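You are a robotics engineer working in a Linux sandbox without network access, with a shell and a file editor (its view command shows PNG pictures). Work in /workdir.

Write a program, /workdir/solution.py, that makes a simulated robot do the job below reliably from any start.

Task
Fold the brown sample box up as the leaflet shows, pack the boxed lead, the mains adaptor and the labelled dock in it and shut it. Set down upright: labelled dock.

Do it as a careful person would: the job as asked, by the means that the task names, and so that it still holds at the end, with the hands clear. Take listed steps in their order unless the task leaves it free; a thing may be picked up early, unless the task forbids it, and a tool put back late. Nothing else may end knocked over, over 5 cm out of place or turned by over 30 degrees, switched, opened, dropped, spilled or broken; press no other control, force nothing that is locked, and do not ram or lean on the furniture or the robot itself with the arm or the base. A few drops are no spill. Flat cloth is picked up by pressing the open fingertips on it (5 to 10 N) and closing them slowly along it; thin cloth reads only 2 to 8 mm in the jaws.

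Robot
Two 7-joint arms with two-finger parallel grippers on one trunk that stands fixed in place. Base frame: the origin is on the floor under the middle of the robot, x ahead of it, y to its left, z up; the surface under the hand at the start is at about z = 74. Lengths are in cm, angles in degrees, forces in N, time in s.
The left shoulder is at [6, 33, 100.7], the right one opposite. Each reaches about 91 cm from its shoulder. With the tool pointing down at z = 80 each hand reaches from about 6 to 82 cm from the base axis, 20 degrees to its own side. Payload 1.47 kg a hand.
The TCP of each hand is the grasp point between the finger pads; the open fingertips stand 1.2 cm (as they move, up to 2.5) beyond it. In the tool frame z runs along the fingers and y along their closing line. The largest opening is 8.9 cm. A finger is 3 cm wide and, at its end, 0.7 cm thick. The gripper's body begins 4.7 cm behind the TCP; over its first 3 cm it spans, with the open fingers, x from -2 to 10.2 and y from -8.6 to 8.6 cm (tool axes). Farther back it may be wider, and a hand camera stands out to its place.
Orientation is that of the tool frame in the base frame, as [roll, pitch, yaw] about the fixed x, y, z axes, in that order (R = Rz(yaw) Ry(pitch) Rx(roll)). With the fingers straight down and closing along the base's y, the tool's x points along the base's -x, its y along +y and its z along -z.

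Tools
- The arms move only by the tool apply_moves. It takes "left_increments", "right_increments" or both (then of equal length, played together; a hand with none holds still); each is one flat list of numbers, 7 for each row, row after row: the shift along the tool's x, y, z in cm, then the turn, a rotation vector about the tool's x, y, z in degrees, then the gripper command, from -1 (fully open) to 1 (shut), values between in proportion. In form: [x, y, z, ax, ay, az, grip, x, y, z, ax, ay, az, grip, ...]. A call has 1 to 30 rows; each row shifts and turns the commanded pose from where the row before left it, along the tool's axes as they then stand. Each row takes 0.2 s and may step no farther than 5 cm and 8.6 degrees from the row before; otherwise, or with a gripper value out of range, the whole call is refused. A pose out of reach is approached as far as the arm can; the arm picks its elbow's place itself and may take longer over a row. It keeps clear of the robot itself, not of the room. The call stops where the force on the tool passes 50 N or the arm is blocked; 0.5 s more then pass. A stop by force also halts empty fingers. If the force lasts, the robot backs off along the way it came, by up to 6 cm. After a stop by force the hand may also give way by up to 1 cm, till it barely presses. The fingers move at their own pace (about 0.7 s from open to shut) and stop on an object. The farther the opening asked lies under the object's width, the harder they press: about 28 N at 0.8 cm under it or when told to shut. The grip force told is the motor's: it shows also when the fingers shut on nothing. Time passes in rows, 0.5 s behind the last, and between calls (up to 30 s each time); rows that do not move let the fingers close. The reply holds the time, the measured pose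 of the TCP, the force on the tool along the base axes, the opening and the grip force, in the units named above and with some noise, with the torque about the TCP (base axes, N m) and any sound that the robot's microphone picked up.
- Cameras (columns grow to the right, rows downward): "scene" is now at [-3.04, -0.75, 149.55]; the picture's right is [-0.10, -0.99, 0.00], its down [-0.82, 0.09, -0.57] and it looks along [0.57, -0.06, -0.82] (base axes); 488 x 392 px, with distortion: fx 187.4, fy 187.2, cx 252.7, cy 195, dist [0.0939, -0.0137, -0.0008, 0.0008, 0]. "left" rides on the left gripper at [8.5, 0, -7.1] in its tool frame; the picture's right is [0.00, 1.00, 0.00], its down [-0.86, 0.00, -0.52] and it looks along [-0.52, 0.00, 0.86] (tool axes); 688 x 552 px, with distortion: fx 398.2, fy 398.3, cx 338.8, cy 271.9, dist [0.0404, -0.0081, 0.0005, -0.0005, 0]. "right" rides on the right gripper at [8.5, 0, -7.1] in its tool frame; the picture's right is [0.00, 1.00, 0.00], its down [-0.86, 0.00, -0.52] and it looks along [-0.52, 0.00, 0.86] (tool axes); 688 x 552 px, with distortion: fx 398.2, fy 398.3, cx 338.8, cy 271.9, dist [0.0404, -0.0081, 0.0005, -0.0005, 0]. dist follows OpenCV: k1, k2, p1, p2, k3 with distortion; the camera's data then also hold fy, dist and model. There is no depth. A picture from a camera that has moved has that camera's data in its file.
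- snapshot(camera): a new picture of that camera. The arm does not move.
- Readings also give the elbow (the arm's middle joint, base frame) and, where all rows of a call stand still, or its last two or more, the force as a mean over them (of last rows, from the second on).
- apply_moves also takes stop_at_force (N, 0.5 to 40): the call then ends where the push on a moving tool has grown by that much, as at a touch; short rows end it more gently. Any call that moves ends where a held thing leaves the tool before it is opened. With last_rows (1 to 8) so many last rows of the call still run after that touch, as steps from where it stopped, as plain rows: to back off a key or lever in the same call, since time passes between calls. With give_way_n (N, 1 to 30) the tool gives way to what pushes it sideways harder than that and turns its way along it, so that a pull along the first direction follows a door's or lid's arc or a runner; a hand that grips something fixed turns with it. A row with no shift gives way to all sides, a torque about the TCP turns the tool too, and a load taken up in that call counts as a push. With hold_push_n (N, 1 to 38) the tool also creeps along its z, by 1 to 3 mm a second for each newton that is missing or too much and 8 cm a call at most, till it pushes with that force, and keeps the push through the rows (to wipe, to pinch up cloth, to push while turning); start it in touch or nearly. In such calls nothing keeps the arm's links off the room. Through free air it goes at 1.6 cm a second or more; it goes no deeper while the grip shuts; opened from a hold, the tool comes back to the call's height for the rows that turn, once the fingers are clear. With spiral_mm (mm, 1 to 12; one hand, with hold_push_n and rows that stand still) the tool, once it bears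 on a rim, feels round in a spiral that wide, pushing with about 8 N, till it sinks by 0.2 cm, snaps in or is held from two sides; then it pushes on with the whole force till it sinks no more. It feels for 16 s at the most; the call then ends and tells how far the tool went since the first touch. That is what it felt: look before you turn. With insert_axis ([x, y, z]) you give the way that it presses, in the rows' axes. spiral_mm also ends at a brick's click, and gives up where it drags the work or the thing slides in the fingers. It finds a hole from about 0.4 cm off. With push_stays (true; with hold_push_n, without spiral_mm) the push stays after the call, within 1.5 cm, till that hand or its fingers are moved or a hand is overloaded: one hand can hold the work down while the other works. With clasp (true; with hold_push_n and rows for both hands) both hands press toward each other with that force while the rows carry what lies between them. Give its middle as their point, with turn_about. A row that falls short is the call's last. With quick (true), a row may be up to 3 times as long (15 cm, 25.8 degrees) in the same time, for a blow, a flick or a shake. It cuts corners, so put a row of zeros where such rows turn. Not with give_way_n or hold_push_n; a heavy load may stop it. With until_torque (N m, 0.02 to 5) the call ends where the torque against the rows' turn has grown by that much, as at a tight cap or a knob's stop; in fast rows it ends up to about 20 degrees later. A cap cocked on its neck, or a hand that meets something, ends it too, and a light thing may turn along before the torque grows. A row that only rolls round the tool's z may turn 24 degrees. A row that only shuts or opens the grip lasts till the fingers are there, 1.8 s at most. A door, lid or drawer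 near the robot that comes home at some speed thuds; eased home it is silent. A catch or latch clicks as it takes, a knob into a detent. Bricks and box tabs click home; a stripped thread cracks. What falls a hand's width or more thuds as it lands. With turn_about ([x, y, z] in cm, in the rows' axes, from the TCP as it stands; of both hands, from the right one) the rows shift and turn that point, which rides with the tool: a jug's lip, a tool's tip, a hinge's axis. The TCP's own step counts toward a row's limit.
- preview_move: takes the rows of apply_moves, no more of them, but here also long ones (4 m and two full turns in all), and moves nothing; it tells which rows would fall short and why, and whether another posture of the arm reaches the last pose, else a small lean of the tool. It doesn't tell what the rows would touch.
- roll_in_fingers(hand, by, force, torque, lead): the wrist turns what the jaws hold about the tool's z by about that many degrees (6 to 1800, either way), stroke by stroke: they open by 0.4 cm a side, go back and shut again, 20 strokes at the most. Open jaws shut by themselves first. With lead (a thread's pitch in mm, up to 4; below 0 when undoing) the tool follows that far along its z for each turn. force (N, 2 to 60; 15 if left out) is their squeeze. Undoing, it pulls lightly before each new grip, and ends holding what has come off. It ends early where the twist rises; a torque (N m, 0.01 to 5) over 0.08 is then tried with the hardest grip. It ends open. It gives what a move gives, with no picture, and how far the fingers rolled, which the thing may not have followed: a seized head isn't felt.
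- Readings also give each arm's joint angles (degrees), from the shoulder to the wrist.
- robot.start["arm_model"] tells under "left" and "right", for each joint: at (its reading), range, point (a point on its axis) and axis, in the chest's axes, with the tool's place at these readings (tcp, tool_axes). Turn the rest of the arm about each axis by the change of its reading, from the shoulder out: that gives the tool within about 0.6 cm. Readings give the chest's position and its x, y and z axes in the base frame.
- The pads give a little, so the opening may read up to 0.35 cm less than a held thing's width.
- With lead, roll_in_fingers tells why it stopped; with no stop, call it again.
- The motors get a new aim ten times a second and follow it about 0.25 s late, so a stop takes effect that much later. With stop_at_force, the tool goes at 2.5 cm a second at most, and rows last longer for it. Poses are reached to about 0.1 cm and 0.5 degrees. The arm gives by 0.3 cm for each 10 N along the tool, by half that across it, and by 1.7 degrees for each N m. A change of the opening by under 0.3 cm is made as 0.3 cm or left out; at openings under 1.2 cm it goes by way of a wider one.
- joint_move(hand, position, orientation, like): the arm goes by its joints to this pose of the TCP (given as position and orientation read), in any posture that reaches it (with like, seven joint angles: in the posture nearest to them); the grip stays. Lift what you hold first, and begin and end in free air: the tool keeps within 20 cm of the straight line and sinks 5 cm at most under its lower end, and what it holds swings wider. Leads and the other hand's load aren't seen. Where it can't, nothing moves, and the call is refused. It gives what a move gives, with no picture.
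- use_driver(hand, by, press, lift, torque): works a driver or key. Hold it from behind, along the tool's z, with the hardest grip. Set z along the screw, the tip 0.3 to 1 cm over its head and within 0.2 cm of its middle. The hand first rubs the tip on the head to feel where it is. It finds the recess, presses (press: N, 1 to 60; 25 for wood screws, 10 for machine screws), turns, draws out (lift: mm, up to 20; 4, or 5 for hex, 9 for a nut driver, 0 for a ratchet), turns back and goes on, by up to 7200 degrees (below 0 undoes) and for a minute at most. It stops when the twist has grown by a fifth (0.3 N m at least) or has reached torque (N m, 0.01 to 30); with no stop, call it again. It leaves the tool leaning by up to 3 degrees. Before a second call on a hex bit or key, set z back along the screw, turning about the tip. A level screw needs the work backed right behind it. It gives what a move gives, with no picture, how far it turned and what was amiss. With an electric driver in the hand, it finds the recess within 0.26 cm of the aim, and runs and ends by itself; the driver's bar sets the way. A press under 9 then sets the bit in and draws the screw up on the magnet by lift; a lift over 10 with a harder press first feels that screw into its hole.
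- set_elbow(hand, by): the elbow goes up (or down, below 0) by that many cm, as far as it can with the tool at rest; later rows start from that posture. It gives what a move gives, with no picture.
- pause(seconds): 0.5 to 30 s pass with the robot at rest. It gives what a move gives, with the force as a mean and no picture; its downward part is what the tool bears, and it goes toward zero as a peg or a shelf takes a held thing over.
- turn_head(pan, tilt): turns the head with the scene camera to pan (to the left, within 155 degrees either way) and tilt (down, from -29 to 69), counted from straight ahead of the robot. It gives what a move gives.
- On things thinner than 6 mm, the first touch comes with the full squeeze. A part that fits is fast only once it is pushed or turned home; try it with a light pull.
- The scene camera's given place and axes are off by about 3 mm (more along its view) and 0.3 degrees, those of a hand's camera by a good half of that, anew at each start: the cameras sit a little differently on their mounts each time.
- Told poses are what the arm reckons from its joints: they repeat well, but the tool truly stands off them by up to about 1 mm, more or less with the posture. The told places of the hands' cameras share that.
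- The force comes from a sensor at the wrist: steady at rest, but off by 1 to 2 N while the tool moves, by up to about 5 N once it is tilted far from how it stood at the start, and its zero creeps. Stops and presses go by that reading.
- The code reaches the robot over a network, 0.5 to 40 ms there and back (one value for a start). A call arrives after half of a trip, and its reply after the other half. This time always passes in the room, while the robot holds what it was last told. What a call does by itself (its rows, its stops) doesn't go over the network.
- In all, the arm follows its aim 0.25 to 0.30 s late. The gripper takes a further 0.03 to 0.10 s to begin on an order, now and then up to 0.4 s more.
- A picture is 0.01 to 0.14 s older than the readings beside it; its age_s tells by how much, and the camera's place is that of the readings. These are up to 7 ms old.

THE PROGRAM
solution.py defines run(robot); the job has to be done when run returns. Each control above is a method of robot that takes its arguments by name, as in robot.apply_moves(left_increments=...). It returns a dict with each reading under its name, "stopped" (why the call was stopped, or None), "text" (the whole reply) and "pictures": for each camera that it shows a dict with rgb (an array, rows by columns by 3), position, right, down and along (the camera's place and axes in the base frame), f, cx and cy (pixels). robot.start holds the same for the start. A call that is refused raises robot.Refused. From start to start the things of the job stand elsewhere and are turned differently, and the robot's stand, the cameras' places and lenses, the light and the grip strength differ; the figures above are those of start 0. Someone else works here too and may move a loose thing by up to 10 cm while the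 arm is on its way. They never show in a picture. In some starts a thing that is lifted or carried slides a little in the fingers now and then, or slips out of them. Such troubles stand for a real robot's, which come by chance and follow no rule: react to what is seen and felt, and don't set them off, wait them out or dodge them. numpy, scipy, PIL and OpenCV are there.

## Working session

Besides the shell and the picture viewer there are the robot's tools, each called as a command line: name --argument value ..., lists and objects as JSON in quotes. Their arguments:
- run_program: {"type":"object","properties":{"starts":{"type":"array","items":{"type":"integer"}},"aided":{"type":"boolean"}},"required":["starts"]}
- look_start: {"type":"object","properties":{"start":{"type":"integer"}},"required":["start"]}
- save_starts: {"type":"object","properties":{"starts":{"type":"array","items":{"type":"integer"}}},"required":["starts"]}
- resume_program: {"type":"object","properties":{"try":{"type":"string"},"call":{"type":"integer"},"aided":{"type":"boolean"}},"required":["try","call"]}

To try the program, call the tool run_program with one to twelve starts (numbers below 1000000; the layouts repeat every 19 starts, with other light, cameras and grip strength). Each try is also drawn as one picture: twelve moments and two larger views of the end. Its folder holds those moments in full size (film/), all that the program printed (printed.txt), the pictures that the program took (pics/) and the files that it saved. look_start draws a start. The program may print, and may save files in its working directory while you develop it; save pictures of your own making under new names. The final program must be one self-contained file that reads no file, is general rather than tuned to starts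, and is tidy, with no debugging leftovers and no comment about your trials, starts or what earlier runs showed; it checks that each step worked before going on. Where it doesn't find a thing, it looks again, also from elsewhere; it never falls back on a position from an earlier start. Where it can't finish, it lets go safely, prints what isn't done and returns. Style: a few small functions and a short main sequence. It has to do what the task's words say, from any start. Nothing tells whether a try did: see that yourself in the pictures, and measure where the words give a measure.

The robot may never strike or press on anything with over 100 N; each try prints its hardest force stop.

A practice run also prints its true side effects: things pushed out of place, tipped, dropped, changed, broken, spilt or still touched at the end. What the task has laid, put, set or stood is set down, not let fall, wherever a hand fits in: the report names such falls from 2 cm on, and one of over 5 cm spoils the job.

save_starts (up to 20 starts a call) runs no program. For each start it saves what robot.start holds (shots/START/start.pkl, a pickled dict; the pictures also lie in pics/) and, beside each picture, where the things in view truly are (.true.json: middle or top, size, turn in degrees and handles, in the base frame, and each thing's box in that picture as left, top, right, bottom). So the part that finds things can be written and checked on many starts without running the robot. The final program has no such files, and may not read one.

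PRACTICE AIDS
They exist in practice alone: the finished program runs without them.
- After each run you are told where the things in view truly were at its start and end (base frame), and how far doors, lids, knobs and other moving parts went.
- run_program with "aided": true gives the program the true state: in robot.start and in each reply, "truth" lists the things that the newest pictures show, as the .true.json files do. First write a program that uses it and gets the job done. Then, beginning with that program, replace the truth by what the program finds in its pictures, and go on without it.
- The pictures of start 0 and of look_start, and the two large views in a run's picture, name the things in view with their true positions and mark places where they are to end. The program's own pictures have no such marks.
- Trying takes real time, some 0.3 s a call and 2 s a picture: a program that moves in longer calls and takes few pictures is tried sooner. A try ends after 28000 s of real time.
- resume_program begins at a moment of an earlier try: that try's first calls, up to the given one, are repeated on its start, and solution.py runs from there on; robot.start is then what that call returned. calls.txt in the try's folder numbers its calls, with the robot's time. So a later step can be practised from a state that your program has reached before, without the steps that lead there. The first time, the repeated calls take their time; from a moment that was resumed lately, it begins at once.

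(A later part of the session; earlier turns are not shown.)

run_program --starts '[110,111,112,113,114,115,116,118,119,122]' --aided true

```text
start 110: the program ran to its end; ended at 1087 s after 486 calls; force stops 0; side effects: none; picture: runs/075_start110/film.png
truly, at the start (base frame, cm): brown sample box middle [44.6, 28.0, 74.1], turned -176.0 degrees; boxed lead middle [61.6, -18.5, 75.4], turned 8.0 degrees; brown sample box inside top [44.6, 27.8, 74.3], turned -176.0 degrees; mains adaptor middle [62.4, -26.7, 75.7], turned 3.0 degrees; labelled dock middle [63.2, -35.1, 76.8], turned 10.0 degrees; brown sample box back wall middle [45.3, 16.2, 74.1], turned to -0.0 degrees (shut 90.0, open 0.0); brown sample box lid flap middle [46.7, -5.9, 74.1], turned to -0.0 degrees (shut 90.0, open 0.0); brown sample box right back ear middle [31.0, 15.8, 74.1], turned to 0.0 degrees (shut 90.0, open 0.0); brown sample box right side middle [30.3, 27.1, 74.1], turned to -0.0 degrees (shut 90.0, open 0.0); brown sample box lid middle [46.0, 4.9, 74.1], turned to 0.0 degrees (shut 90.0, open 0.0); brown sample box left back ear middle [59.5, 17.6, 74.1], turned to 0.0 degrees (shut 90.0, open 0.0); brown sample box right lid wing middle [32.9, 3.7, 74.1], turned to 0.0 degrees (shut 90.0, open 0.0); brown sample box left side middle [58.9, 28.8, 74.1], turned to 0.0 degrees (shut 90.0, open 0.0); brown sample box front wall middle [43.8, 39.8, 74.1], turned to -0.0 degrees (shut 90.0, open 0.0); yellow tray middle [62.4, -26.7, 74.6], turned 6.0 degrees; brown sample box left lid wing middle [59.1, 5.3, 74.1], turned to 0.0 degrees (shut 90.0, open 0.0)
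truly, at the end (base frame, cm): yellow tray middle [62.4, -26.7, 74.6], turned 6.0 degrees; brown sample box wall top middle [43.8, 29.1, 80.4], turned to 94.5 degrees (shut 90.0, open 0.0); brown sample box front wall middle [43.8, 29.5, 77.3], turned to 89.6 degrees (shut 90.0, open 0.0); brown sample box inner wall middle [43.8, 28.8, 77.3], turned to 85.9 degrees (shut 90.0, open 0.0); brown sample box lid flap middle [43.8, 28.4, 77.1], turned to 84.5 degrees (shut 90.0, open 0.0); polishing cloth middle [84.4, -37.8, 76.2], its own corners [[84.2, -35.5, 74.3], [74.8, -38.6, 74.1], [86.6, -34.5, 79.1], [95.9, -39.1, 74.1]], 19% lying open; brown sample box lid middle [43.8, 20.1, 80.1], turned to 94.2 degrees (shut 90.0, open 0.0)
truly, parts that move: brown sample box back wall turns from 90 (shut) to 0 (open) degrees: -0 at the start, -4.9 to 90.5 on the way, 88.1 at the end; brown sample box lid flap turns from 90 (shut) to 0 (open) degrees: -0 at the start, -0 to 102.5 on the way, 84.5 at the end; brown sample box right back ear turns from 90 (shut) to 0 (open) degrees: 0 at the start, -47.6 to 143.8 on the way, 89.5 at the end; brown sample box right side turns from 90 (shut) to 0 (open) degrees: -0 at the start, -0 to 151.9 on the way, 89.8 at the end; brown sample box lid turns from 90 (shut) to 0 (open) degrees: 0 at the start, -1.3 to 94.2 on the way, 94.2 at the end; brown sample box left back ear turns from 90 (shut) to 0 (open) degrees: 0 at the start, -27.9 to 141.9 on the way, 89.5 at the end; brown sample box right lid wing turns from 90 (shut) to 0 (open) degrees: 0 at the start, 0 to 153.6 on the way, 90.2 at the end; brown sample box left side turns from 90 (shut) to 0 (open) degrees: 0 at the start, 0 to 147.1 on the way, 89.8 at the end
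DONE
t=1086 calls=486 (43.6,20.8,89.9) err(-0.2,0.0,-0.1) tilt 0/0 fr=89/90 to=90/94 in=90/86 ba=90/88 li=91/94 fl=87/84 s+=91/90 w+=91/90 e++=86/90 e-+=86/90 s-=89/90 w-=91/90 e+-=86/90 e--=86/90

start 111: the program ran to its end; ended at 1076 s after 489 calls; force stops 0; side effects: none; picture: runs/075_start111/film.png
truly, at the start (base frame, cm): brown sample box middle [53.4, 24.5, 74.1], turned -171.0 degrees; boxed lead middle [50.1, -20.6, 75.4], turned -20.0 degrees; brown sample box inside top [53.5, 24.4, 74.3], turned -171.0 degrees; mains adaptor middle [47.0, -28.2, 75.7], turned -25.0 degrees; labelled dock middle [43.8, -36.1, 76.8], turned -18.0 degrees; yellow tray middle [47.0, -28.2, 74.6], turned -22.0 degrees; brown sample box lid flap middle [58.9, -9.0, 74.1], turned to -0.0 degrees (shut 90.0, open 0.0); brown sample box right lid wing middle [44.2, -0.8, 74.1], turned to 0.0 degrees (shut 90.0, open 0.0); brown sample box lid middle [57.1, 1.7, 74.1], turned to 0.0 degrees (shut 90.0, open 0.0); brown sample box right back ear middle [41.1, 11.1, 74.1], turned to 0.0 degrees (shut 90.0, open 0.0); brown sample box right side middle [39.3, 22.2, 74.1], turned to 0.0 degrees (shut 90.0, open 0.0); brown sample box back wall middle [55.3, 12.9, 74.1], turned to -0.0 degrees (shut 90.0, open 0.0); brown sample box left lid wing middle [70.2, 3.4, 74.1], turned to 0.0 degrees (shut 90.0, open 0.0); brown sample box right front ear middle [37.5, 33.4, 74.1], turned to -0.0 degrees (shut 90.0, open 0.0); brown sample box front wall middle [51.5, 36.2, 74.1], turned to -0.0 degrees (shut 90.0, open 0.0); polishing cloth middle [84.4, -37.8, 76.2], its own corners [[84.2, -35.4, 74.3], [74.8, -38.6, 74.1], [86.6, -34.5, 79.1], [95.9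, -39.0, 74.1]], 19% lying open
truly, at the end (base frame, cm): yellow tray middle [47.0, -28.2, 74.6], turned -22.0 degrees; brown sample box wall top middle [43.2, 29.3, 80.4], turned to 94.5 degrees (shut 90.0, open 0.0); brown sample box front wall middle [43.2, 29.6, 77.3], turned to 89.6 degrees (shut 90.0, open 0.0); brown sample box inner wall middle [43.2, 29.0, 77.3], turned to 85.9 degrees (shut 90.0, open 0.0); brown sample box lid flap middle [43.2, 28.5, 77.1], turned to 84.5 degrees (shut 90.0, open 0.0); polishing cloth middle [84.4, -37.8, 76.2], its own corners [[84.2, -35.4, 74.3], [74.8, -38.6, 74.1], [86.6, -34.5, 79.1], [95.9, -39.0, 74.1]], 19% lying open; brown sample box lid middle [43.2, 20.3, 80.1], turned to 94.2 degrees (shut 90.0, open 0.0)
truly, parts that move: brown sample box lid flap turns from 90 (shut) to 0 (open) degrees: -0 at the start, -0 to 99.8 on the way, 84.5 at the end; brown sample box right lid wing turns from 90 (shut) to 0 (open) degrees: 0 at the start, 0 to 153.3 on the way, 89.7 at the end; brown sample box lid turns from 90 (shut) to 0 (open) degrees: 0 at the start, -1.8 to 94.2 on the way, 94.2 at the end; brown sample box right back ear turns from 90 (shut) to 0 (open) degrees: 0 at the start, -51.3 to 145 on the way, 89.4 at the end; brown sample box right side turns from 90 (shut) to 0 (open) degrees: 0 at the start, 0 to 152.9 on the way, 89.8 at the end; brown sample box back wall turns from 90 (shut) to 0 (open) degrees: -0 at the start, -4 to 90.4 on the way, 88.1 at the end; brown sample box left lid wing turns from 90 (shut) to 0 (open) degrees: 0 at the start, 0 to 154.1 on the way, 90.1 at the end; brown sample box right front ear turns from 90 (shut) to 0 (open) degrees: -0 at the start, -51.3 to 145.5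 on the way, 89.6 at the end
TROUBLE the lid has sprung open
t=1074 calls=489 (42.4,21.3,90.2) err(-0.8,0.3,0.2) tilt 0/0 fr=90/90 to=90/94 in=90/86 ba=92/88 li=77/94 fl=60/84 s+=90/90 w+=91/90 e++=86/90 e-+=86/89 s-=90/90 w-=90/90 e+-=86/90 e--=86/90

start 112: the program ran to its end; ended at 1036 s after 461 calls; force stops 0; side effects: none; picture: runs/075_start112/film.png
truly, at the start (base frame, cm): brown sample box middle [42.6, 20.1, 74.1], turned 165.0 degrees; boxed lead middle [56.4, -36.0, 75.4], turned -111.0 degrees; brown sample box inside top [42.5, 20.0, 74.3], turned 165.0 degrees; mains adaptor middle [48.8, -32.9, 75.7], turned -116.0 degrees; labelled dock middle [40.9, -29.6, 76.8], turned -109.0 degrees; brown sample box back wall middle [39.5, 8.7, 74.1], turned to -0.0 degrees (shut 90.0, open 0.0); yellow tray middle [48.8, -32.9, 74.6], turned -113.0 degrees; brown sample box left back ear middle [53.5, 5.6, 74.1], turned to 0.0 degrees (shut 90.0, open 0.0); brown sample box left side middle [56.4, 16.5, 74.1], turned to 0.0 degrees (shut 90.0, open 0.0); brown sample box lid middle [36.6, -2.2, 74.1], turned to -0.0 degrees (shut 90.0, open 0.0); brown sample box right back ear middle [25.9, 12.9, 74.1], turned to 0.0 degrees (shut 90.0, open 0.0); brown sample box front wall middle [45.6, 31.6, 74.1], turned to -0.0 degrees (shut 90.0, open 0.0); brown sample box left lid wing middle [49.3, -5.9, 74.1], turned to 0.0 degrees (shut 90.0, open 0.0); brown sample box right side middle [28.7, 23.8, 74.1], turned to 0.0 degrees (shut 90.0, open 0.0); brown sample box lid flap middle [33.9, -12.7, 74.1], turned to -0.0 degrees (shut 90.0, open 0.0); brown sample box left front ear middle [59.3, 27.4, 74.1], turned to -0.0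 degrees (shut 90.0, open 0.0)
truly, at the end (base frame, cm): yellow tray middle [48.8, -32.9, 74.6], turned -113.0 degrees; brown sample box wall top middle [43.4, 29.4, 80.4], turned to 94.8 degrees (shut 90.0, open 0.0); brown sample box front wall middle [43.4, 29.8, 77.3], turned to 89.6 degrees (shut 90.0, open 0.0); polishing cloth middle [79.4, -42.8, 76.2], its own corners [[79.2, -40.5, 74.3], [69.8, -43.6, 74.1], [81.6, -39.5, 79.1], [90.9, -44.0, 74.1]], 19% lying open; brown sample box inner wall middle [43.4, 29.1, 77.3], turned to 85.6 degrees (shut 90.0, open 0.0); brown sample box lid flap middle [43.4, 28.7, 77.1], turned to 84.5 degrees (shut 90.0, open 0.0); brown sample box lid middle [43.3, 20.4, 80.1], turned to 94.2 degrees (shut 90.0, open 0.0); grey t-shirt middle [77.8, 56.6, 78.4], its own corners (two of the hem, then the upper outer ends) [[78.5, 47.3, 74.3], [75.9, 57.7, 74.2], [90.2, 48.6, 75.2], [71.8, 49.8, 74.1]], the middle of its top edge [80.9, 67.6, 74.4], 12% lying open; box leaflet middle [84.1, -3.6, 87.3], turned -89.0 degrees
truly, parts that move: brown sample box back wall turns from 90 (shut) to 0 (open) degrees: -0 at the start, -6 to 90.4 on the way, 88.1 at the end; brown sample box left back ear turns from 90 (shut) to 0 (open) degrees: 0 at the start, -27.9 to 142.1 on the way, 93.1 at the end; brown sample box left side turns from 90 (shut) to 0 (open) degrees: 0 at the start, 0 to 147.1 on the way, 89.8 at the end; brown sample box lid turns from 90 (shut) to 0 (open) degrees: -0 at the start, -2.1 to 94.2 on the way, 94.2 at the end; brown sample box right back ear turns from 90 (shut) to 0 (open) degrees: 0 at the start, -45.5 to 145.4 on the way, 89.5 at the end; brown sample box front wall turns from 90 (shut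) to 0 (open) degrees: -0 at the start, -0 to 90.5 on the way, 89.6 at the end; brown sample box left lid wing turns from 90 (shut) to 0 (open) degrees: 0 at the start, 0 to 156.6 on the way, 91.8 at the end; brown sample box right side turns from 90 (shut) to 0 (open) degrees: 0 at the start, 0 to 151.4 on the way, 89.8 at the end
DONE
t=1035 calls=461 (43.3,21.4,89.8) err(0.0,0.3,-0.2) tilt 0/0 fr=91/90 to=90/95 in=90/86 ba=90/88 li=91/94 fl=87/84 s+=90/90 w+=92/91 e++=86/90 e-+=86/90 s-=92/90 w-=93/92 e+-=85/90 e--=87/93

start 113: the program ran to its end; ended at 1168 s after 528 calls; force stops 0; side effects: none; picture: runs/075_start113/film.png
truly, at the start (base frame, cm): brown sample box middle [44.5, 24.1, 74.1], turned 179.0 degrees; boxed lead middle [55.5, -32.1, 75.4], turned -126.0 degrees; brown sample box inside top [44.5, 24.0, 74.3], turned 179.0 degrees; mains adaptor middle [49.1, -27.0, 75.7], turned -131.0 degrees; labelled dock middle [42.5, -21.7, 76.8], turned -124.0 degrees; brown sample box lid flap middle [43.6, -9.8, 74.1], turned to -0.0 degrees (shut 90.0, open 0.0); yellow tray middle [49.1, -27.0, 74.6], turned -128.0 degrees; brown sample box back wall middle [44.2, 12.3, 74.1], turned to -0.0 degrees (shut 90.0, open 0.0); brown sample box right side middle [30.2, 24.5, 74.1], turned to 0.0 degrees (shut 90.0, open 0.0); brown sample box lid middle [43.9, 1.0, 74.1], turned to 0.0 degrees (shut 90.0, open 0.0); brown sample box right back ear middle [29.9, 13.2, 74.1], turned to 0.0 degrees (shut 90.0, open 0.0); brown sample box front wall middle [44.8, 35.9, 74.1], turned to -0.0 degrees (shut 90.0, open 0.0); brown sample box left side middle [58.8, 23.8, 74.1], turned to 0.0 degrees (shut 90.0, open 0.0); brown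 sample box right lid wing middle [30.7, 0.9, 74.1], turned to 0.0 degrees (shut 90.0, open 0.0); brown sample box left back ear middle [58.5, 12.5, 74.1], turned to 0.0 degrees (shut 90.0, open 0.0); brown sample box left lid wing middle [57.0, 0.3, 74.1], turned to 0.0 degrees (shut 90.0, open 0.0)
truly, at the end (base frame, cm): yellow tray middle [49.2, -27.0, 74.6], turned -129.0 degrees; polishing cloth middle [74.4, -37.8, 76.2], its own corners [[74.2, -35.5, 74.3], [64.8, -38.6, 74.1], [76.6, -34.5, 79.1], [85.9, -39.0, 74.1]], 19% lying open; brown sample box wall top middle [43.4, 29.5, 80.4], turned to 94.5 degrees (shut 90.0, open 0.0); brown sample box front wall middle [43.4, 29.8, 77.3], turned to 89.6 degrees (shut 90.0, open 0.0); brown sample box inner wall middle [43.4, 29.1, 77.3], turned to 85.8 degrees (shut 90.0, open 0.0); brown sample box lid flap middle [43.4, 28.7, 77.1], turned to 84.5 degrees (shut 90.0, open 0.0); grey t-shirt middle [72.8, 61.6, 78.4], its own corners (two of the hem, then the upper outer ends) [[73.5, 52.3, 74.3], [70.9, 62.7, 74.2], [85.2, 53.6, 75.2], [66.8, 54.8, 74.1]], the middle of its top edge [75.9, 72.6, 74.4], 12% lying open; brown sample box lid middle [43.4, 20.4, 80.1], turned to 94.2 degrees (shut 90.0, open 0.0)
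truly, parts that move: brown sample box lid flap turns from 90 (shut) to 0 (open) degrees: -0 at the start, -0 to 100.3 on the way, 84.5 at the end; brown sample box back wall turns from 90 (shut) to 0 (open) degrees: -0 at the start, -7.2 to 90.4 on the way, 88.1 at the end; brown sample box right side turns from 90 (shut) to 0 (open) degrees: 0 at the start, 0 to 152 on the way, 89.8 at the end; brown sample box lid turns from 90 (shut) to 0 (open) degrees: 0 at the start, -1.6 to 94.2 on the way, 94.2 at the end; brown sample box right back ear turns from 90 (shut) to 0 (open) degrees: 0 at the start, -47.9 to 144.7 on the way, 89.5 at the end; brown sample box front wall turns from 90 (shut) to 0 (open) degrees: -0 at the start, -0.2 to 90.6 on the way, 89.6 at the end; brown sample box left side turns from 90 (shut) to 0 (open) degrees: 0 at the start, 0 to 147.2 on the way, 89.8 at the end; brown sample box right lid wing turns from 90 (shut) to 0 (open) degrees: 0 at the start, 0 to 155.4 on the way, 91.2 at the end
DONE
t=1167 calls=528 (43.5,21.4,90.3) err(0.1,0.3,0.3) tilt 0/0 fr=90/90 to=90/94 in=90/86 ba=89/88 li=91/94 fl=87/84 s+=89/90 w+=92/91 e++=86/90 e-+=86/90 s-=91/90 w-=93/91 e+-=86/90 e--=86/90

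start 114: the program ran to its end; ended at 1093 s after 486 calls; force stops 0; side effects: none; picture: runs/075_start114/film.png
truly, at the start (base frame, cm): brown sample box middle [54.1, 20.8, 74.1], turned 145.0 degrees; boxed lead middle [50.1, -39.2, 75.4], turned 157.0 degrees; brown sample box inside top [54.0, 20.7, 74.3], turned 145.0 degrees; mains adaptor middle [53.5, -31.8, 75.7], turned 152.0 degrees; labelled dock middle [57.1, -24.1, 76.8], turned 159.0 degrees; yellow tray middle [53.5, -31.8, 74.6], turned 155.0 degrees; brown sample box back wall middle [47.3, 11.2, 74.1], turned to -0.0 degrees (shut 90.0, open 0.0); brown sample box right back ear middle [35.9, 19.9, 74.1], turned to 0.0 degrees (shut 90.0, open 0.0); brown sample box lid middle [40.8, 1.9, 74.1], turned to 0.0 degrees (shut 90.0, open 0.0); brown sample box left lid wing middle [51.3, -6.0, 74.1], turned to 0.0 degrees (shut 90.0, open 0.0); brown sample box right lid wing middle [29.8, 9.2, 74.1], turned to 0.0 degrees (shut 90.0, open 0.0); brown sample box lid flap middle [34.5, -6.9, 74.1], turned to -0.0 degrees (shut 90.0, open 0.0); brown sample box right side middle [42.4, 29.1, 74.1], turned to 0.0 degrees (shut 90.0, open 0.0); brown sample box left back ear middle [59.3, 3.4, 74.1], turned to 0.0 degrees (shut 90.0, open 0.0); brown sample box left side middle [65.8, 12.6, 74.1], turned to 0.0 degrees (shut 90.0, open 0.0); brown sample box front wall middle [60.9, 30.5, 74.1], turned to -0.0 degrees (shut 90.0, open 0.0)
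truly, at the end (base frame, cm): yellow tray middle [53.5, -31.8, 74.6], turned 155.0 degrees; brown sample box wall top middle [43.4, 29.6, 80.4], turned to 94.7 degrees (shut 90.0, open 0.0); brown sample box front wall middle [43.4, 29.9, 77.3], turned to 89.6 degrees (shut 90.0, open 0.0); brown sample box inner wall middle [43.4, 29.2, 77.3], turned to 85.6 degrees (shut 90.0, open 0.0); brown sample box lid flap middle [43.4, 28.8, 77.1], turned to 84.6 degrees (shut 90.0, open 0.0); polishing cloth middle [84.4, -42.8, 76.2], its own corners [[84.2, -40.5, 74.3], [74.8, -43.6, 74.1], [86.6, -39.5, 79.1], [95.9, -44.1, 74.1]], 19% lying open; brown sample box lid middle [43.3, 20.5, 80.1], turned to 94.2 degrees (shut 90.0, open 0.0); brown sample box right side middle [32.1, 21.4, 77.3], turned to 89.8 degrees (shut 90.0, open 0.0); brown sample box right lid wing middle [32.6, 21.0, 77.7], turned to 90.0 degrees (shut 90.0, open 0.0)
truly, parts that move: brown sample box back wall turns from 90 (shut) to 0 (open) degrees: -0 at the start, -6 to 90.4 on the way, 88.1 at the end; brown sample box right back ear turns from 90 (shut) to 0 (open) degrees: 0 at the start, -49.8 to 145.3 on the way, 89.5 at the end; brown sample box lid turns from 90 (shut) to 0 (open) degrees: 0 at the start, -1.7 to 94.2 on the way, 94.2 at the end; brown sample box left lid wing turns from 90 (shut) to 0 (open) degrees: 0 at the start, 0 to 155 on the way, 90.9 at the end; brown sample box right lid wing turns from 90 (shut) to 0 (open) degrees: 0 at the start, 0 to 153.2 on the way, 90 at the end; brown sample box lid flap turns from 90 (shut) to 0 (open) degrees: -0 at the start, -0 to 107.4 on the way, 84.6 at the end; brown sample box right side turns from 90 (shut) to 0 (open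) degrees: 0 at the start, 0 to 152.5 on the way, 89.8 at the end; brown sample box left back ear turns from 90 (shut) to 0 (open) degrees: 0 at the start, -27.9 to 142.8 on the way, 89.5 at the end
DONE
t=1092 calls=486 (42.6,21.5,88.8) err(-0.7,0.3,-0.2) tilt 0/0 fr=90/90 to=90/95 in=90/86 ba=90/88 li=91/94 fl=87/85 s+=92/90 w+=92/90 e++=86/90 e-+=86/90 s-=86/90 w-=92/91 e+-=86/90 e--=86/90

start 115: the program ran to its end; ended at 1067 s after 487 calls; force stops 0; side effects: none; picture: runs/075_start115/film.png
truly, at the start (base frame, cm): brown sample box middle [39.6, 22.0, 74.1], turned -161.0 degrees; boxed lead middle [55.9, -24.7, 75.4], turned -52.0 degrees; brown sample box inside top [39.6, 21.9, 74.3], turned -161.0 degrees; mains adaptor middle [49.2, -29.5, 75.7], turned -57.0 degrees; labelled dock middle [42.4, -34.5, 76.8], turned -50.0 degrees; brown sample box back wall middle [43.4, 10.8, 74.1], turned to -0.0 degrees (shut 90.0, open 0.0); brown sample box left back ear middle [56.8, 16.1, 74.1], turned to 0.0 degrees (shut 90.0, open 0.0); brown sample box lid middle [47.1, 0.2, 74.1], turned to 0.0 degrees (shut 90.0, open 0.0); brown sample box left side middle [53.1, 26.7, 74.1], turned to 0.0 degrees (shut 90.0, open 0.0); brown sample box right back ear middle [29.7, 6.7, 74.1], turned to 0.0 degrees (shut 90.0, open 0.0); brown sample box right side middle [26.0, 17.3, 74.1], turned to 0.0 degrees (shut 90.0, open 0.0); brown sample box left lid wing middle [59.7, 4.1, 74.1], turned to 0.0 degrees (shut 90.0, open 0.0); yellow tray middle [49.2, -29.5, 74.6], turned -54.0 degrees; brown sample box right lid wing middle [34.8, -4.5, 74.1], turned to 0.0 degrees (shut 90.0, open 0.0); brown sample box front wall middle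 [35.7, 33.2, 74.1], turned to -0.0 degrees (shut 90.0, open 0.0); brown sample box lid flap middle [50.7, -10.1, 74.1], turned to -0.0 degrees (shut 90.0, open 0.0)
truly, at the end (base frame, cm): yellow tray middle [49.3, -29.6, 74.6], turned -54.0 degrees; brown sample box wall top middle [43.3, 29.3, 80.4], turned to 94.1 degrees (shut 90.0, open 0.0); brown sample box front wall middle [43.3, 29.6, 77.3], turned to 89.6 degrees (shut 90.0, open 0.0); polishing cloth middle [79.4, -42.8, 76.2], its own corners [[79.2, -40.5, 74.3], [69.8, -43.6, 74.1], [81.6, -39.5, 79.1], [90.9, -44.0, 74.1]], 19% lying open; brown sample box inner wall middle [43.3, 29.0, 77.3], turned to 86.3 degrees (shut 90.0, open 0.0); brown sample box lid flap middle [43.3, 28.5, 77.1], turned to 84.5 degrees (shut 90.0, open 0.0); brown sample box lid middle [43.1, 20.3, 80.1], turned to 94.2 degrees (shut 90.0, open 0.0); grey t-shirt middle [77.8, 56.6, 78.4], its own corners (two of the hem, then the upper outer ends) [[78.5, 47.3, 74.3], [75.9, 57.7, 74.2], [90.2, 48.6, 75.2], [71.8, 49.8, 74.1]], the middle of its top edge [80.9, 67.6, 74.4], 12% lying open
truly, parts that move: brown sample box back wall turns from 90 (shut) to 0 (open) degrees: -0 at the start, -6 to 90.5 on the way, 88.1 at the end; brown sample box left back ear turns from 90 (shut) to 0 (open) degrees: 0 at the start, -27.9 to 142.3 on the way, 89.5 at the end; brown sample box lid turns from 90 (shut) to 0 (open) degrees: 0 at the start, -1.2 to 94.2 on the way, 94.2 at the end; brown sample box left side turns from 90 (shut) to 0 (open) degrees: 0 at the start, 0 to 147.1 on the way, 89.7 at the end; brown sample box right back ear turns from 90 (shut) to 0 (open) degrees: 0 at the start, -44.1 to 144.3 on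 the way, 89.6 at the end; brown sample box right side turns from 90 (shut) to 0 (open) degrees: 0 at the start, 0 to 151 on the way, 89.7 at the end; brown sample box left lid wing turns from 90 (shut) to 0 (open) degrees: 0 at the start, 0 to 155.7 on the way, 91.1 at the end; brown sample box right lid wing turns from 90 (shut) to 0 (open) degrees: 0 at the start, 0 to 153.3 on the way, 89.9 at the end
DONE
t=1066 calls=487 (43.2,21.3,89.1) err(-0.0,0.3,0.1) tilt 0/0 fr=91/90 to=90/94 in=90/86 ba=90/88 li=91/94 fl=87/84 s+=90/90 w+=90/90 e++=86/90 e-+=86/90 s-=91/90 w-=92/91 e+-=86/90 e--=87/90

start 116: the program ran to its end; ended at 1091 s after 478 calls; force stops 0; side effects: none; picture: runs/075_start116/film.png
truly, at the start (base frame, cm): brown sample box middle [49.3, 22.7, 74.1], turned 144.0 degrees; boxed lead middle [60.9, -31.2, 75.4], turned -94.0 degrees; brown sample box inside top [49.2, 22.6, 74.3], turned 144.0 degrees; mains adaptor middle [52.7, -30.3, 75.7], turned -99.0 degrees; labelled dock middle [44.3, -29.4, 76.8], turned -92.0 degrees; brown sample box back wall middle [42.2, 13.2, 74.1], turned to -0.0 degrees (shut 90.0, open 0.0); brown sample box right back ear middle [31.1, 22.1, 74.1], turned to 0.0 degrees (shut 90.0, open 0.0); brown sample box right side middle [37.7, 31.2, 74.1], turned to 0.0 degrees (shut 90.0, open 0.0); yellow tray middle [52.7, -30.3, 74.6], turned -96.0 degrees; brown sample box lid middle [35.5, 4.1, 74.1], turned to 0.0 degrees (shut 90.0, open 0.0); brown sample box left lid wing middle [45.9, -4.0, 74.1], turned to 0.0 degrees (shut 90.0, open 0.0); brown sample box left back ear middle [54.1, 5.1, 74.1], turned to 0.0 degrees (shut 90.0, open 0.0); brown sample box left side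 middle [60.8, 14.2, 74.1], turned to 0.0 degrees (shut 90.0, open 0.0); brown sample box right lid wing middle [24.7, 11.6, 74.1], turned to 0.0 degrees (shut 90.0, open 0.0); brown sample box front wall middle [56.3, 32.2, 74.1], turned to -0.0 degrees (shut 90.0, open 0.0); brown sample box lid flap middle [29.1, -4.7, 74.1], turned to -0.0 degrees (shut 90.0, open 0.0)
truly, at the end (base frame, cm): yellow tray middle [52.7, -30.3, 74.6], turned -96.0 degrees; brown sample box wall top middle [43.4, 29.3, 80.4], turned to 94.3 degrees (shut 90.0, open 0.0); brown sample box front wall middle [43.4, 29.6, 77.3], turned to 89.6 degrees (shut 90.0, open 0.0); polishing cloth middle [79.4, -42.8, 76.2], its own corners [[79.2, -40.5, 74.3], [69.8, -43.6, 74.1], [81.6, -39.5, 79.1], [90.9, -44.0, 74.1]], 19% lying open; brown sample box inner wall middle [43.4, 28.9, 77.3], turned to 86.1 degrees (shut 90.0, open 0.0); brown sample box lid flap middle [43.4, 28.5, 77.1], turned to 84.5 degrees (shut 90.0, open 0.0); brown sample box lid middle [43.5, 20.2, 80.1], turned to 94.2 degrees (shut 90.0, open 0.0); grey t-shirt middle [77.8, 56.6, 78.4], its own corners (two of the hem, then the upper outer ends) [[78.5, 47.3, 74.3], [75.9, 57.7, 74.2], [90.2, 48.6, 75.2], [71.8, 49.8, 74.1]], the middle of its top edge [80.9, 67.6, 74.4], 12% lying open
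truly, parts that move: brown sample box back wall turns from 90 (shut) to 0 (open) degrees: -0 at the start, -6 to 90.5 on the way, 88.1 at the end; brown sample box right back ear turns from 90 (shut) to 0 (open) degrees: 0 at the start, -52.4 to 142.7 on the way, 89.5 at the end; brown sample box right side turns from 90 (shut) to 0 (open) degrees: 0 at the start, 0 to 153.3 on the way, 89.8 at the end; brown sample box lid turns from 90 (shut) to 0 (open) degrees: 0 at the start, -1.7 to 94.2 on the way, 94.2 at the end; brown sample box left lid wing turns from 90 (shut) to 0 (open) degrees: 0 at the start, 0 to 156.1 on the way, 91.3 at the end; brown sample box left back ear turns from 90 (shut) to 0 (open) degrees: 0 at the start, -28.8 to 142.4 on the way, 89.5 at the end; brown sample box left side turns from 90 (shut) to 0 (open) degrees: 0 at the start, 0 to 147.4 on the way, 89.8 at the end; brown sample box right lid wing turns from 90 (shut) to 0 (open) degrees: 0 at the start, 0 to 153.7 on the way, 90.2 at the end
DONE
t=1090 calls=478 (43.4,21.0,90.6) err(-0.1,0.1,0.6) tilt 0/0 fr=90/90 to=90/94 in=90/86 ba=89/88 li=91/94 fl=87/84 s+=89/90 w+=90/90 e++=85/90 e-+=86/90 s-=91/90 w-=92/91 e+-=87/90 e--=86/90

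start 118: the program ran to its end; ended at 1089 s after 489 calls; force stops 0; side effects: none; picture: runs/075_start118/film.png
truly, at the start (base frame, cm): brown sample box middle [47.7, 21.6, 74.1], turned -176.0 degrees; boxed lead middle [46.5, -40.1, 75.4], turned -144.0 degrees; brown sample box inside top [47.7, 21.5, 74.3], turned -176.0 degrees; mains adaptor middle [41.9, -33.3, 75.7], turned -149.0 degrees; labelled dock middle [37.1, -26.3, 76.8], turned -142.0 degrees; brown sample box lid middle [49.3, -1.4, 74.1], turned to 0.0 degrees (shut 90.0, open 0.0); brown sample box back wall middle [48.5, 9.8, 74.1], turned to -0.0 degrees (shut 90.0, open 0.0); brown sample box right lid wing middle [36.2, -2.8, 74.1], turned to 0.0 degrees (shut 90.0, open 0.0); brown sample box right back ear middle [34.2, 9.4, 74.1], turned to 0.0 degrees (shut 90.0, open 0.0); brown sample box lid flap middle [50.1, -12.3, 74.1], turned to -0.0 degrees (shut 90.0, open 0.0); brown sample box left lid wing middle [62.5, -0.9, 74.1], turned to 0.0 degrees (shut 90.0, open 0.0); brown sample box left back ear middle [62.8, 11.4, 74.1], turned to 0.0 degrees (shut 90.0, open 0.0); brown sample box right side middle [33.4, 20.6, 74.1], turned to 0.0 degrees (shut 90.0, open 0.0); yellow tray middle [41.9, -33.3, 74.6], turned -146.0 degrees; brown sample box left side middle [62.0, 22.6, 74.1], turned to 0.0 degrees (shut 90.0, open 0.0); box leaflet middle [77.3, 12.2, 87.3], turned -90.0 degrees
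truly, at the end (base frame, cm): yellow tray middle [41.9, -33.3, 74.6], turned -146.0 degrees; polishing cloth middle [74.4, -42.8, 76.2], its own corners [[74.2, -40.4, 74.3], [64.8, -43.6, 74.1], [76.6, -39.5, 79.1], [85.9, -44.0, 74.1]], 19% lying open; brown sample box wall top middle [43.3, 29.0, 80.4], turned to 94.4 degrees (shut 90.0, open 0.0); brown sample box front wall middle [43.3, 29.4, 77.3], turned to 89.6 degrees (shut 90.0, open 0.0); brown sample box inner wall middle [43.3, 28.7, 77.3], turned to 85.9 degrees (shut 90.0, open 0.0); brown sample box lid flap middle [43.3, 28.3, 77.1], turned to 84.5 degrees (shut 90.0, open 0.0); grey t-shirt middle [72.7, 56.7, 78.4], its own corners (two of the hem, then the upper outer ends) [[73.5, 47.3, 74.3], [70.9, 57.7, 74.2], [85.2, 48.6, 75.2], [66.8, 49.9, 74.1]], the middle of its top edge [75.9, 67.6, 74.4], 12% lying open; brown sample box lid middle [43.2, 20.0, 80.1], turned to 94.2 degrees (shut 90.0, open 0.0)
truly, parts that move: brown sample box lid turns from 90 (shut) to 0 (open) degrees: 0 at the start, -1.5 to 94.2 on the way, 94.2 at the end; brown sample box back wall turns from 90 (shut) to 0 (open) degrees: -0 at the start, -6 to 90.5 on the way, 88.1 at the end; brown sample box right lid wing turns from 90 (shut) to 0 (open) degrees: 0 at the start, 0 to 154 on the way, 90.3 at the end; brown sample box right back ear turns from 90 (shut) to 0 (open) degrees: 0 at the start, -40.2 to 142.6 on the way, 89.5 at the end; brown sample box lid flap turns from 90 (shut) to 0 (open) degrees: -0 at the start, -0 to 100.6 on the way, 84.5 at the end; brown sample box left lid wing turns from 90 (shut) to 0 (open) degrees: 0 at the start, 0 to 155.7 on the way, 91.1 at the end; brown sample box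 left back ear turns from 90 (shut) to 0 (open) degrees: 0 at the start, -29.6 to 141.3 on the way, 89.5 at the end; brown sample box right side turns from 90 (shut) to 0 (open) degrees: 0 at the start, 0 to 150 on the way, 89.8 at the end
DONE
t=1088 calls=489 (43.2,20.9,89.9) err(0.0,0.2,-0.1) tilt 0/0 fr=91/90 to=89/94 in=90/86 ba=89/88 li=91/94 fl=87/84 s+=89/90 w+=91/90 e++=86/90 e-+=85/90 s-=92/90 w-=93/91 e+-=86/90 e--=85/90

start 119: the program ran to its end; ended at 1174 s after 527 calls; force stops 0; side effects: none; picture: runs/075_start119/film.png
truly, at the start (base frame, cm): brown sample box middle [42.7, 27.3, 74.1], turned 170.0 degrees; boxed lead middle [48.0, -22.5, 75.4], turned -30.0 degrees; brown sample box inside top [42.7, 27.1, 74.3], turned 170.0 degrees; mains adaptor middle [43.7, -29.5, 75.7], turned -35.0 degrees; labelled dock middle [39.2, -36.8, 76.8], turned -28.0 degrees; brown sample box back wall middle [40.8, 15.6, 74.1], turned to -0.0 degrees (shut 90.0, open 0.0); brown sample box lid middle [38.9, 4.5, 74.1], turned to 0.0 degrees (shut 90.0, open 0.0); brown sample box left back ear middle [55.0, 13.8, 74.1], turned to 0.0 degrees (shut 90.0, open 0.0); brown sample box left lid wing middle [51.8, 1.9, 74.1], turned to 0.0 degrees (shut 90.0, open 0.0); yellow tray middle [43.7, -29.5, 74.6], turned -32.0 degrees; brown sample box left side middle [56.8, 24.9, 74.1], turned to 0.0 degrees (shut 90.0, open 0.0); brown sample box right back ear middle [26.8, 18.5, 74.1], turned to 0.0 degrees (shut 90.0, open 0.0); brown sample box right lid wing middle [25.9, 6.3, 74.1], turned to 0.0 degrees (shut 90.0, open 0.0); brown sample box lid flap middle [37.1, -6.2, 74.1], turned to -0.0 degrees (shut 90.0, open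 0.0); brown sample box right side middle [28.6, 29.6, 74.1], turned to 0.0 degrees (shut 90.0, open 0.0); brown sample box front wall middle [44.7, 38.9, 74.1], turned to -0.0 degrees (shut 90.0, open 0.0)
truly, at the end (base frame, cm): yellow tray middle [43.7, -29.5, 74.6], turned -32.0 degrees; polishing cloth middle [74.4, -37.8, 76.2], its own corners [[74.2, -35.4, 74.3], [64.8, -38.6, 74.1], [76.6, -34.5, 79.1], [85.9, -39.0, 74.1]], 19% lying open; brown sample box wall top middle [43.3, 29.1, 80.4], turned to 94.8 degrees (shut 90.0, open 0.0); brown sample box front wall middle [43.3, 29.5, 77.3], turned to 89.6 degrees (shut 90.0, open 0.0); brown sample box inner wall middle [43.3, 28.8, 77.3], turned to 85.5 degrees (shut 90.0, open 0.0); brown sample box lid flap middle [43.3, 28.4, 77.1], turned to 84.5 degrees (shut 90.0, open 0.0); grey t-shirt middle [72.7, 61.7, 78.4], its own corners (two of the hem, then the upper outer ends) [[73.5, 52.3, 74.3], [70.9, 62.7, 74.2], [85.2, 53.6, 75.2], [66.8, 54.9, 74.1]], the middle of its top edge [75.9, 72.6, 74.4], 12% lying open; brown sample box lid middle [43.2, 20.1, 80.1], turned to 94.2 degrees (shut 90.0, open 0.0)
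truly, parts that move: brown sample box back wall turns from 90 (shut) to 0 (open) degrees: -0 at the start, -0.6 to 90.4 on the way, 88.1 at the end; brown sample box lid turns from 90 (shut) to 0 (open) degrees: 0 at the start, -1.4 to 94.2 on the way, 94.2 at the end; brown sample box left back ear turns from 90 (shut) to 0 (open) degrees: 0 at the start, -28.3 to 145.5 on the way, 89.5 at the end; brown sample box left lid wing turns from 90 (shut) to 0 (open) degrees: 0 at the start, 0 to 156.7 on the way, 91.1 at the end; brown sample box left side turns from 90 (shut) to 0 (open) degrees: 0 at the start, 0 to 147.3 on the way, 89.8 at the end; brown sample box right back ear turns from 90 (shut) to 0 (open) degrees: 0 at the start, -45 to 144.9 on the way, 89.5 at the end; brown sample box right lid wing turns from 90 (shut) to 0 (open) degrees: 0 at the start, 0 to 153.1 on the way, 89.9 at the end; brown sample box lid flap turns from 90 (shut) to 0 (open) degrees: -0 at the start, -0 to 102.1 on the way, 84.5 at the end
DONE
t=1172 calls=527 (43.1,21.0,89.3) err(-0.1,0.2,0.3) tilt 0/0 fr=90/90 to=90/95 in=90/86 ba=90/88 li=91/94 fl=87/84 s+=90/90 w+=91/90 e++=86/90 e-+=86/90 s-=91/90 w-=92/91 e+-=86/90 e--=87/90

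start 122: the program ran to its end; ended at 1180 s after 539 calls; force stops 0; side effects: none; picture: runs/075_start122/film.png
truly, at the start (base frame, cm): brown sample box middle [35.4, 20.0, 74.1], turned 179.0 degrees; boxed lead middle [29.3, -26.8, 75.4], turned 2.0 degrees; brown sample box inside top [35.4, 19.8, 74.3], turned 179.0 degrees; mains adaptor middle [29.3, -35.0, 75.7], turned -3.0 degrees; labelled dock middle [29.3, -43.5, 76.8], turned 4.0 degrees; brown sample box left back ear middle [49.4, 8.4, 74.1], turned to 0.0 degrees (shut 90.0, open 0.0); brown sample box back wall middle [35.1, 8.2, 74.1], turned to -0.0 degrees (shut 90.0, open 0.0); brown sample box left lid wing middle [47.9, -3.9, 74.1], turned to 0.0 degrees (shut 90.0, open 0.0); brown sample box left side middle [49.7, 19.6, 74.1], turned to 0.0 degrees (shut 90.0, open 0.0); brown sample box lid middle [34.8, -3.1, 74.1], turned to 0.0 degrees (shut 90.0, open 0.0); brown sample box lid flap middle [34.5, -14.0, 74.1], turned to -0.0 degrees (shut 90.0, open 0.0); yellow tray middle [29.3, -35.0, 74.6], turned 0.0 degrees; brown sample box left front ear middle [50.0, 30.9, 74.1], turned to -0.0 degrees (shut 90.0, open 0.0); brown sample box right back ear middle [20.8, 9.1, 74.1], turned to 0.0 degrees (shut 90.0, open 0.0); brown sample box right lid wing middle [21.6, -3.2, 74.1], turned to 0.0 degrees (shut 90.0, open 0.0); brown sample box front wall middle [35.7, 31.8, 74.1], turned to -0.0 degrees (shut 90.0, open 0.0)
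truly, at the end (base frame, cm): polishing cloth middle [74.4, -42.8, 76.2], its own corners [[74.2, -40.4, 74.3], [64.8, -43.6, 74.1], [76.6, -39.5, 79.1], [85.9, -44.0, 74.1]], 19% lying open; brown sample box wall top middle [43.2, 28.9, 80.4], turned to 94.5 degrees (shut 90.0, open 0.0); yellow tray middle [29.3, -35.0, 74.6], turned 0.0 degrees; brown sample box front wall middle [43.2, 29.2, 77.3], turned to 89.6 degrees (shut 90.0, open 0.0); brown sample box inner wall middle [43.2, 28.5, 77.3], turned to 85.9 degrees (shut 90.0, open 0.0); brown sample box lid flap middle [43.2, 28.1, 77.1], turned to 84.5 degrees (shut 90.0, open 0.0); grey t-shirt middle [72.7, 56.7, 78.4], its own corners (two of the hem, then the upper outer ends) [[73.5, 47.3, 74.3], [70.9, 57.7, 74.2], [85.2, 48.6, 75.2], [66.8, 49.9, 74.1]], the middle of its top edge [75.9, 67.6, 74.4], 12% lying open; box leaflet middle [81.4, -4.2, 87.3], turned -73.0 degrees; brown sample box lid middle [43.2, 19.8, 80.1], turned to 94.2 degrees (shut 90.0, open 0.0)
truly, parts that move: brown sample box left back ear turns from 90 (shut) to 0 (open) degrees: 0 at the start, -29.8 to 142.8 on the way, 89.5 at the end; brown sample box back wall turns from 90 (shut) to 0 (open) degrees: -0 at the start, -4.3 to 90.5 on the way, 88.1 at the end; brown sample box left lid wing turns from 90 (shut) to 0 (open) degrees: 0 at the start, 0 to 155.6 on the way, 91.1 at the end; brown sample box left side turns from 90 (shut) to 0 (open) degrees: 0 at the start, 0 to 147.6 on the way, 89.8 at the end; brown sample box lid turns from 90 (shut) to 0 (open) degrees: 0 at the start, -1.4 to 94.2 on the way, 94.2 at the end; brown sample box lid flap turns from 90 (shut) to 0 (open) degrees: -0 at the start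, -0 to 99.7 on the way, 84.5 at the end; brown sample box left front ear turns from 90 (shut) to 0 (open) degrees: -0 at the start, -29.8 to 145.5 on the way, 89.6 at the end; brown sample box right back ear turns from 90 (shut) to 0 (open) degrees: 0 at the start, -52.4 to 141.6 on the way, 89.5 at the end
Not yet: stopped in row 4 (right hand): the held thing left the tool; the commanded pose is now the measured one
DONE
t=1178 calls=539 (43.2,20.6,89.8) err(-0.0,0.1,0.8) tilt 0/0 fr=90/90 to=90/94 in=90/86 ba=90/88 li=91/94 fl=87/84 s+=90/90 w+=91/91 e++=86/90 e-+=87/90 s-=91/90 w-=91/91 e+-=86/90 e--=87/90
```

```bash
cd /workdir; tail -n 16 runs/075_start111/log.txt | cut -c1-210 | grep -v "^  File\|~~~\|^    "; echo; grep -n "left the tool" -A8 runs/075_start122/log.txt | sed -e 's/  */ /g' | cut -c1-220 | tail -n 12; for d in runs/075*; do echo -n "$d: "; grep -h "^== CP.*STEP shut" -B3 $d/log.txt | grep ITEM | sed -e 's/  */ /g' | tail -1; done
```

```text
   BADFIT 66cm 0.1s (42.3,21.1,89.8) err(-0.9,0.1,-0.2) tilt 0/0 fr=90/90 to=90/94 in=90/86 ba=91/88 li=76/94 fl=60/84 s+=90/90 w+=91/90 e++=86/90 e-+=86/89 s-=90/90 w-=90/90 e+-=86/90 e--=86/90
487 1074s turn_  survey<shut    
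488 1074s snaps scene view<dev_view<survey    
   FIT 58cm 0.1s (42.4,21.3,90.2) err(-0.8,0.3,0.2) tilt 0/0 fr=90/90 to=90/94 in=90/86 ba=92/88 li=77/94 fl=60/84 s+=90/90 w+=91/90 e++=86/90 e-+=86/89 s-=90/90 w-=90/90 e+-=86/90 e--=86/90
##  TROUBLE the lid has sprung open
Traceback (most recent call last):
<run_path>.Trouble: the lid has sprung open

== CP 488 END
489 1074s snaps scene view<dev_view    
##  t=1074 calls=489 (42.4,21.3,90.2) err(-0.8,0.3,0.2) tilt 0/0 fr=90/90 to=90/94 in=90/86 ba=92/88 li=77/94 fl=60/84 s+=90/90 w+=91/90 e++=86/90 e-+=86/89 s-=90/90 w-=90/90 e+-=86/90 e--=86/90

540-468 1021s snaps scene view<dev_view<survey 
541- FIT 134cm 0.1s (43.2,20.6,90.0) err(-0.0,-0.1,0.0) tilt 0/0 fr=88/90 to=90/89 in=90/90 ba=24/26 fl=52/57 s+=90/90 w+=91/91 e++=85/90 e-+=86/84 s-=90/90 w-=90/91 e+-=84/90 e--=86/84
542-469 1025s apply pack_item<pack l[ 40. 58. 102.] F[ 1.4 0.2 -1.6] w8.9/0 r[ 53.9 -31. 102. ] F[ 0.1 0.5 -0.4] w8.9/0 
543:## Not yet: stopped in row 4 (right hand): the held thing left the tool; the commanded pose is now the measured one
544-470 1026s apply grip<locate<pack_item r[ 53.9 -31. 102. ] F[ 0.2 0.5 -0.3] w8.9/0 
545-471 1029s joint swing<hover<locate r[ 29.6 -35.4 102. ] F[-0.5 1. -0.5] w8.9/0 q[-15 -72 4 162 9 71 -14] e[-19.2 -25.9 114.9] 
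546-472 1029s snaps right view<dev_view<sight 
547- ITEM mains adaptor score 0.93 (30.1,-34.9,-180) ([30.1, -34.9, 75.7], 3.0, 0)
548-473 1031s joint swing<hover<locate r[ 30.2 -34.9 93.4] F[ 0.1 0.5 -0.2] w8.9/0 q[ -2 -47 -3 160 -2 67 -3] e[-11.8 -32.6 124.5] 
549-474 1031s snaps right view<dev_view<sight 
550- ITEM mains adaptor score 0.90 (30.1,-34.9,-176) ([30.1, -34.9, 75.7], 3.0, 0)
551-475 1032s apply pick<pack_item<pack r[ 30.1 -34.9 84.5] F[ 0.5 1. -0.2] w6.0/0 
runs/075_start110:  ITEM labelled dock score 0.84 (39.6,18.5,-92) ([39.5, 18.0, 76.7], 1.0, 0)
runs/075_start111:  ITEM labelled dock score 0.74 (39.1,18.6,-92) ([39.0, 18.0, 76.7], 1.0, 0)
runs/075_start112:  ITEM labelled dock score 0.85 (39.3,18.0,89) ([39.4, 18.1, 76.7], 0.0, 0)
runs/075_start113:  ITEM labelled dock score 0.83 (39.6,17.8,-89) ([39.5, 17.7, 76.7], 0.0, 0)
runs/075_start114:  ITEM labelled dock score 0.86 (39.4,17.7,-90) ([39.5, 17.8, 76.7], 180.0, 0)
runs/075_start115:  ITEM labelled dock score 0.84 (39.3,18.4,-90) ([39.3, 18.0, 76.7], -1.0, 0)
runs/075_start116:  ITEM labelled dock score 0.85 (39.5,17.8,90) ([39.6, 17.5, 76.7], 1.0, 0)
runs/075_start118:  ITEM labelled dock score 0.83 (39.4,17.7,90) ([39.3, 17.8, 76.7], 0.0, 0)
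runs/075_start119:  ITEM labelled dock score 0.84 (39.0,17.6,91) ([39.1, 17.6, 76.7], 0.0, 0)
runs/075_start122:  ITEM labelled dock score 0.73 (39.5,16.3,-92) ([39.4, 17.4, 76.7], 0.0, 0)
```

```bash
cd /workdir && sed -n '/^def lift_lid/,$p' src/f_pack.py; ls extra* 
```

```text
def lift_lid(job):
    """Hold a sunken lid up by its near wing with the front hand."""
    hand, s = job.hand(1), -job.far
    job.look(hand, -15)
    flat = job.pose((-21, *((10.7 * s, HALF) + 2.8 * cs(job.state["wing", s]) * (s, 1))), down(X))
    job.straddle(hand, opened(job.tipped(flat, -job.state["back"]), 4))
    job.grip(hand, 0)
    job.move(hand, *[job.tipped(flat, -angle) for angle in np.linspace(job.state["back"], 22, 5)], step=1.5)


def get_under_lid(job):
    """Bring a finger of the back hand under the lid."""
    front, back, sunken = job.hand(1), job.hand(-1), job.state["back"] < 18
    if sunken:
        lift_lid(job)
    job.travel(back, job.finger(-35, 9, -47, forward=0.6))
    job.move(back, job.finger(-34, 2.7, -47, forward=0.6), job.finger(-29, 2.7, -47, forward=0.6), step=1.5)
    if sunken:
        job.park(front)


def close_lid(job):
    """The back hand turns the lid over; the front hand keeps the box from sliding and tucks the flap in."""
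    front, back = job.hand(1), job.hand(-1)

    def ahead(u, z):
        return job.pose((u, 0, z), rot(Y, 30) @ down(X), 7, (-1.6, 0, 0))

    def behind(wall, lid, along, lean=55):
        point = (-8.65, HALF) + 6.3 * cs(180 - wall) + along * cs(180 - wall - lid) + HALF * cs(270 - wall - lid)
        return job.finger(*point, -lean, forward=0.6)

    def on_lid(lid):
        """While no hand holds the box back, the finger keeps its place on the lid, or it would drag the box along."""
        return behind(91, lid, np.interp(lid, (30, 55, 80, 89), (6, 11, 11, 13.3)), np.interp(lid, (72, 89), (55, 41)))

    def on_flap(lid, flap, along):
        return ahead(*((-8.65, 6.45) + 16.31 * cs(90 - lid) + along * cs(90 - lid - flap) + HALF * cs(180 - lid - flap)))

    job.travel(front, ahead(13, 5.3))
    job.move(front, ahead(8.9, 5.3), step=1)
    job.move(back, *[behind(wall, 0, 14, 47) for wall in np.linspace(15, 55, 6)],
             *[behind(wall, 0, along) for wall, along in np.linspace((55, 14), (90, 6), 7)], step=1.2, settle=1)
    job.move(back, *map(on_lid, range(5, 56, 5)), step=0.4, settle=1)
    job.move(front, ahead(12.5, 5.5), ahead(12.5, 15.5), on_flap(60, 35, 4.3), step=2, settle=1)
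    tuck = ((60, 58, 4.3), (61, 70, 4.1), (62, 82, 3.9), (63, 94, 3.7), (65, 105, 3.5), (70, 105, 3.3), (75, 105, 2.8))
    frames = [{front: on_flap(*stage), back: on_lid(stage[0] - 3)} for stage in tuck]
    job.play([*frames, {**frames[-1], back: on_lid(78)}], step=0.25, settle=2)
    job.move(front, ahead(12, 9), ahead(12, 5.3), ahead(9, 5.3), step=1.5)
    if job.move(back, *map(on_lid, (83, 87, 89)), step=0.3, stop_at_force=14):
        raise Trouble("the lid catches on something")
    job.move(back, job.aim[back], settle=15, hold_push_n=12, insert_axis=(-job.aim[back][1][2]).tolist())
    job.rise(back)


def shut(job):
    def action(_):
        job.park(job.hand(-1))
        job.look(job.hand(1), 5)
        get_under_lid(job)
        try:
            close_lid(job)
        finally:
            job.move(job.hand(1), moved(job.aim[job.hand(1)], 6 * job.axis(X)))    # out from under the flap
        job.park(job.hand(-1))
        job.look(job.hand(1), 5)
        return job.state["lid"] > 84
    job.postures = [{"base": 0, "back": back, "lid": lid, "flap": 87 if lid > 80 else 60} for back, lid in
                    ((90, 91), (90, 75), (88, 58), (75, 45), (60, 30), (45, 20), (33, 0), (25, 0), (18, 0), (12, 0), (5, 0))]
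    job.insist(action, 4)
    seat_wall_top(job)
    job.survey()
    if job.state["lid"] < 80:
        raise Trouble("the lid has sprung open")


STEPS = {"finding the blank": find_box, "folding the sides": fold_sides, "folding the ears": fold_ears,
         "folding the front wall": fold_front, "folding the back wall": fold_back,
         "bending the flap and the wings": bend_lid, "packing": pack, "shutting the lid": shut}


def run(robot):
    job, left_to_do = Job(robot), list(STEPS)
    try:
        for name, step in STEPS.items():
            step(job)
            left_to_do.remove(name)
        print("The box is folded, packed and shut.")
    except Trouble as trouble:
        print(f"Not done: {', '.join(left_to_do)} ({trouble}).")
        with contextlib.suppress(Trouble):
            job.park("left", "right")
extra_drop.py.txt
extra_probe.py.txt
extra_shirt.py.txt
```

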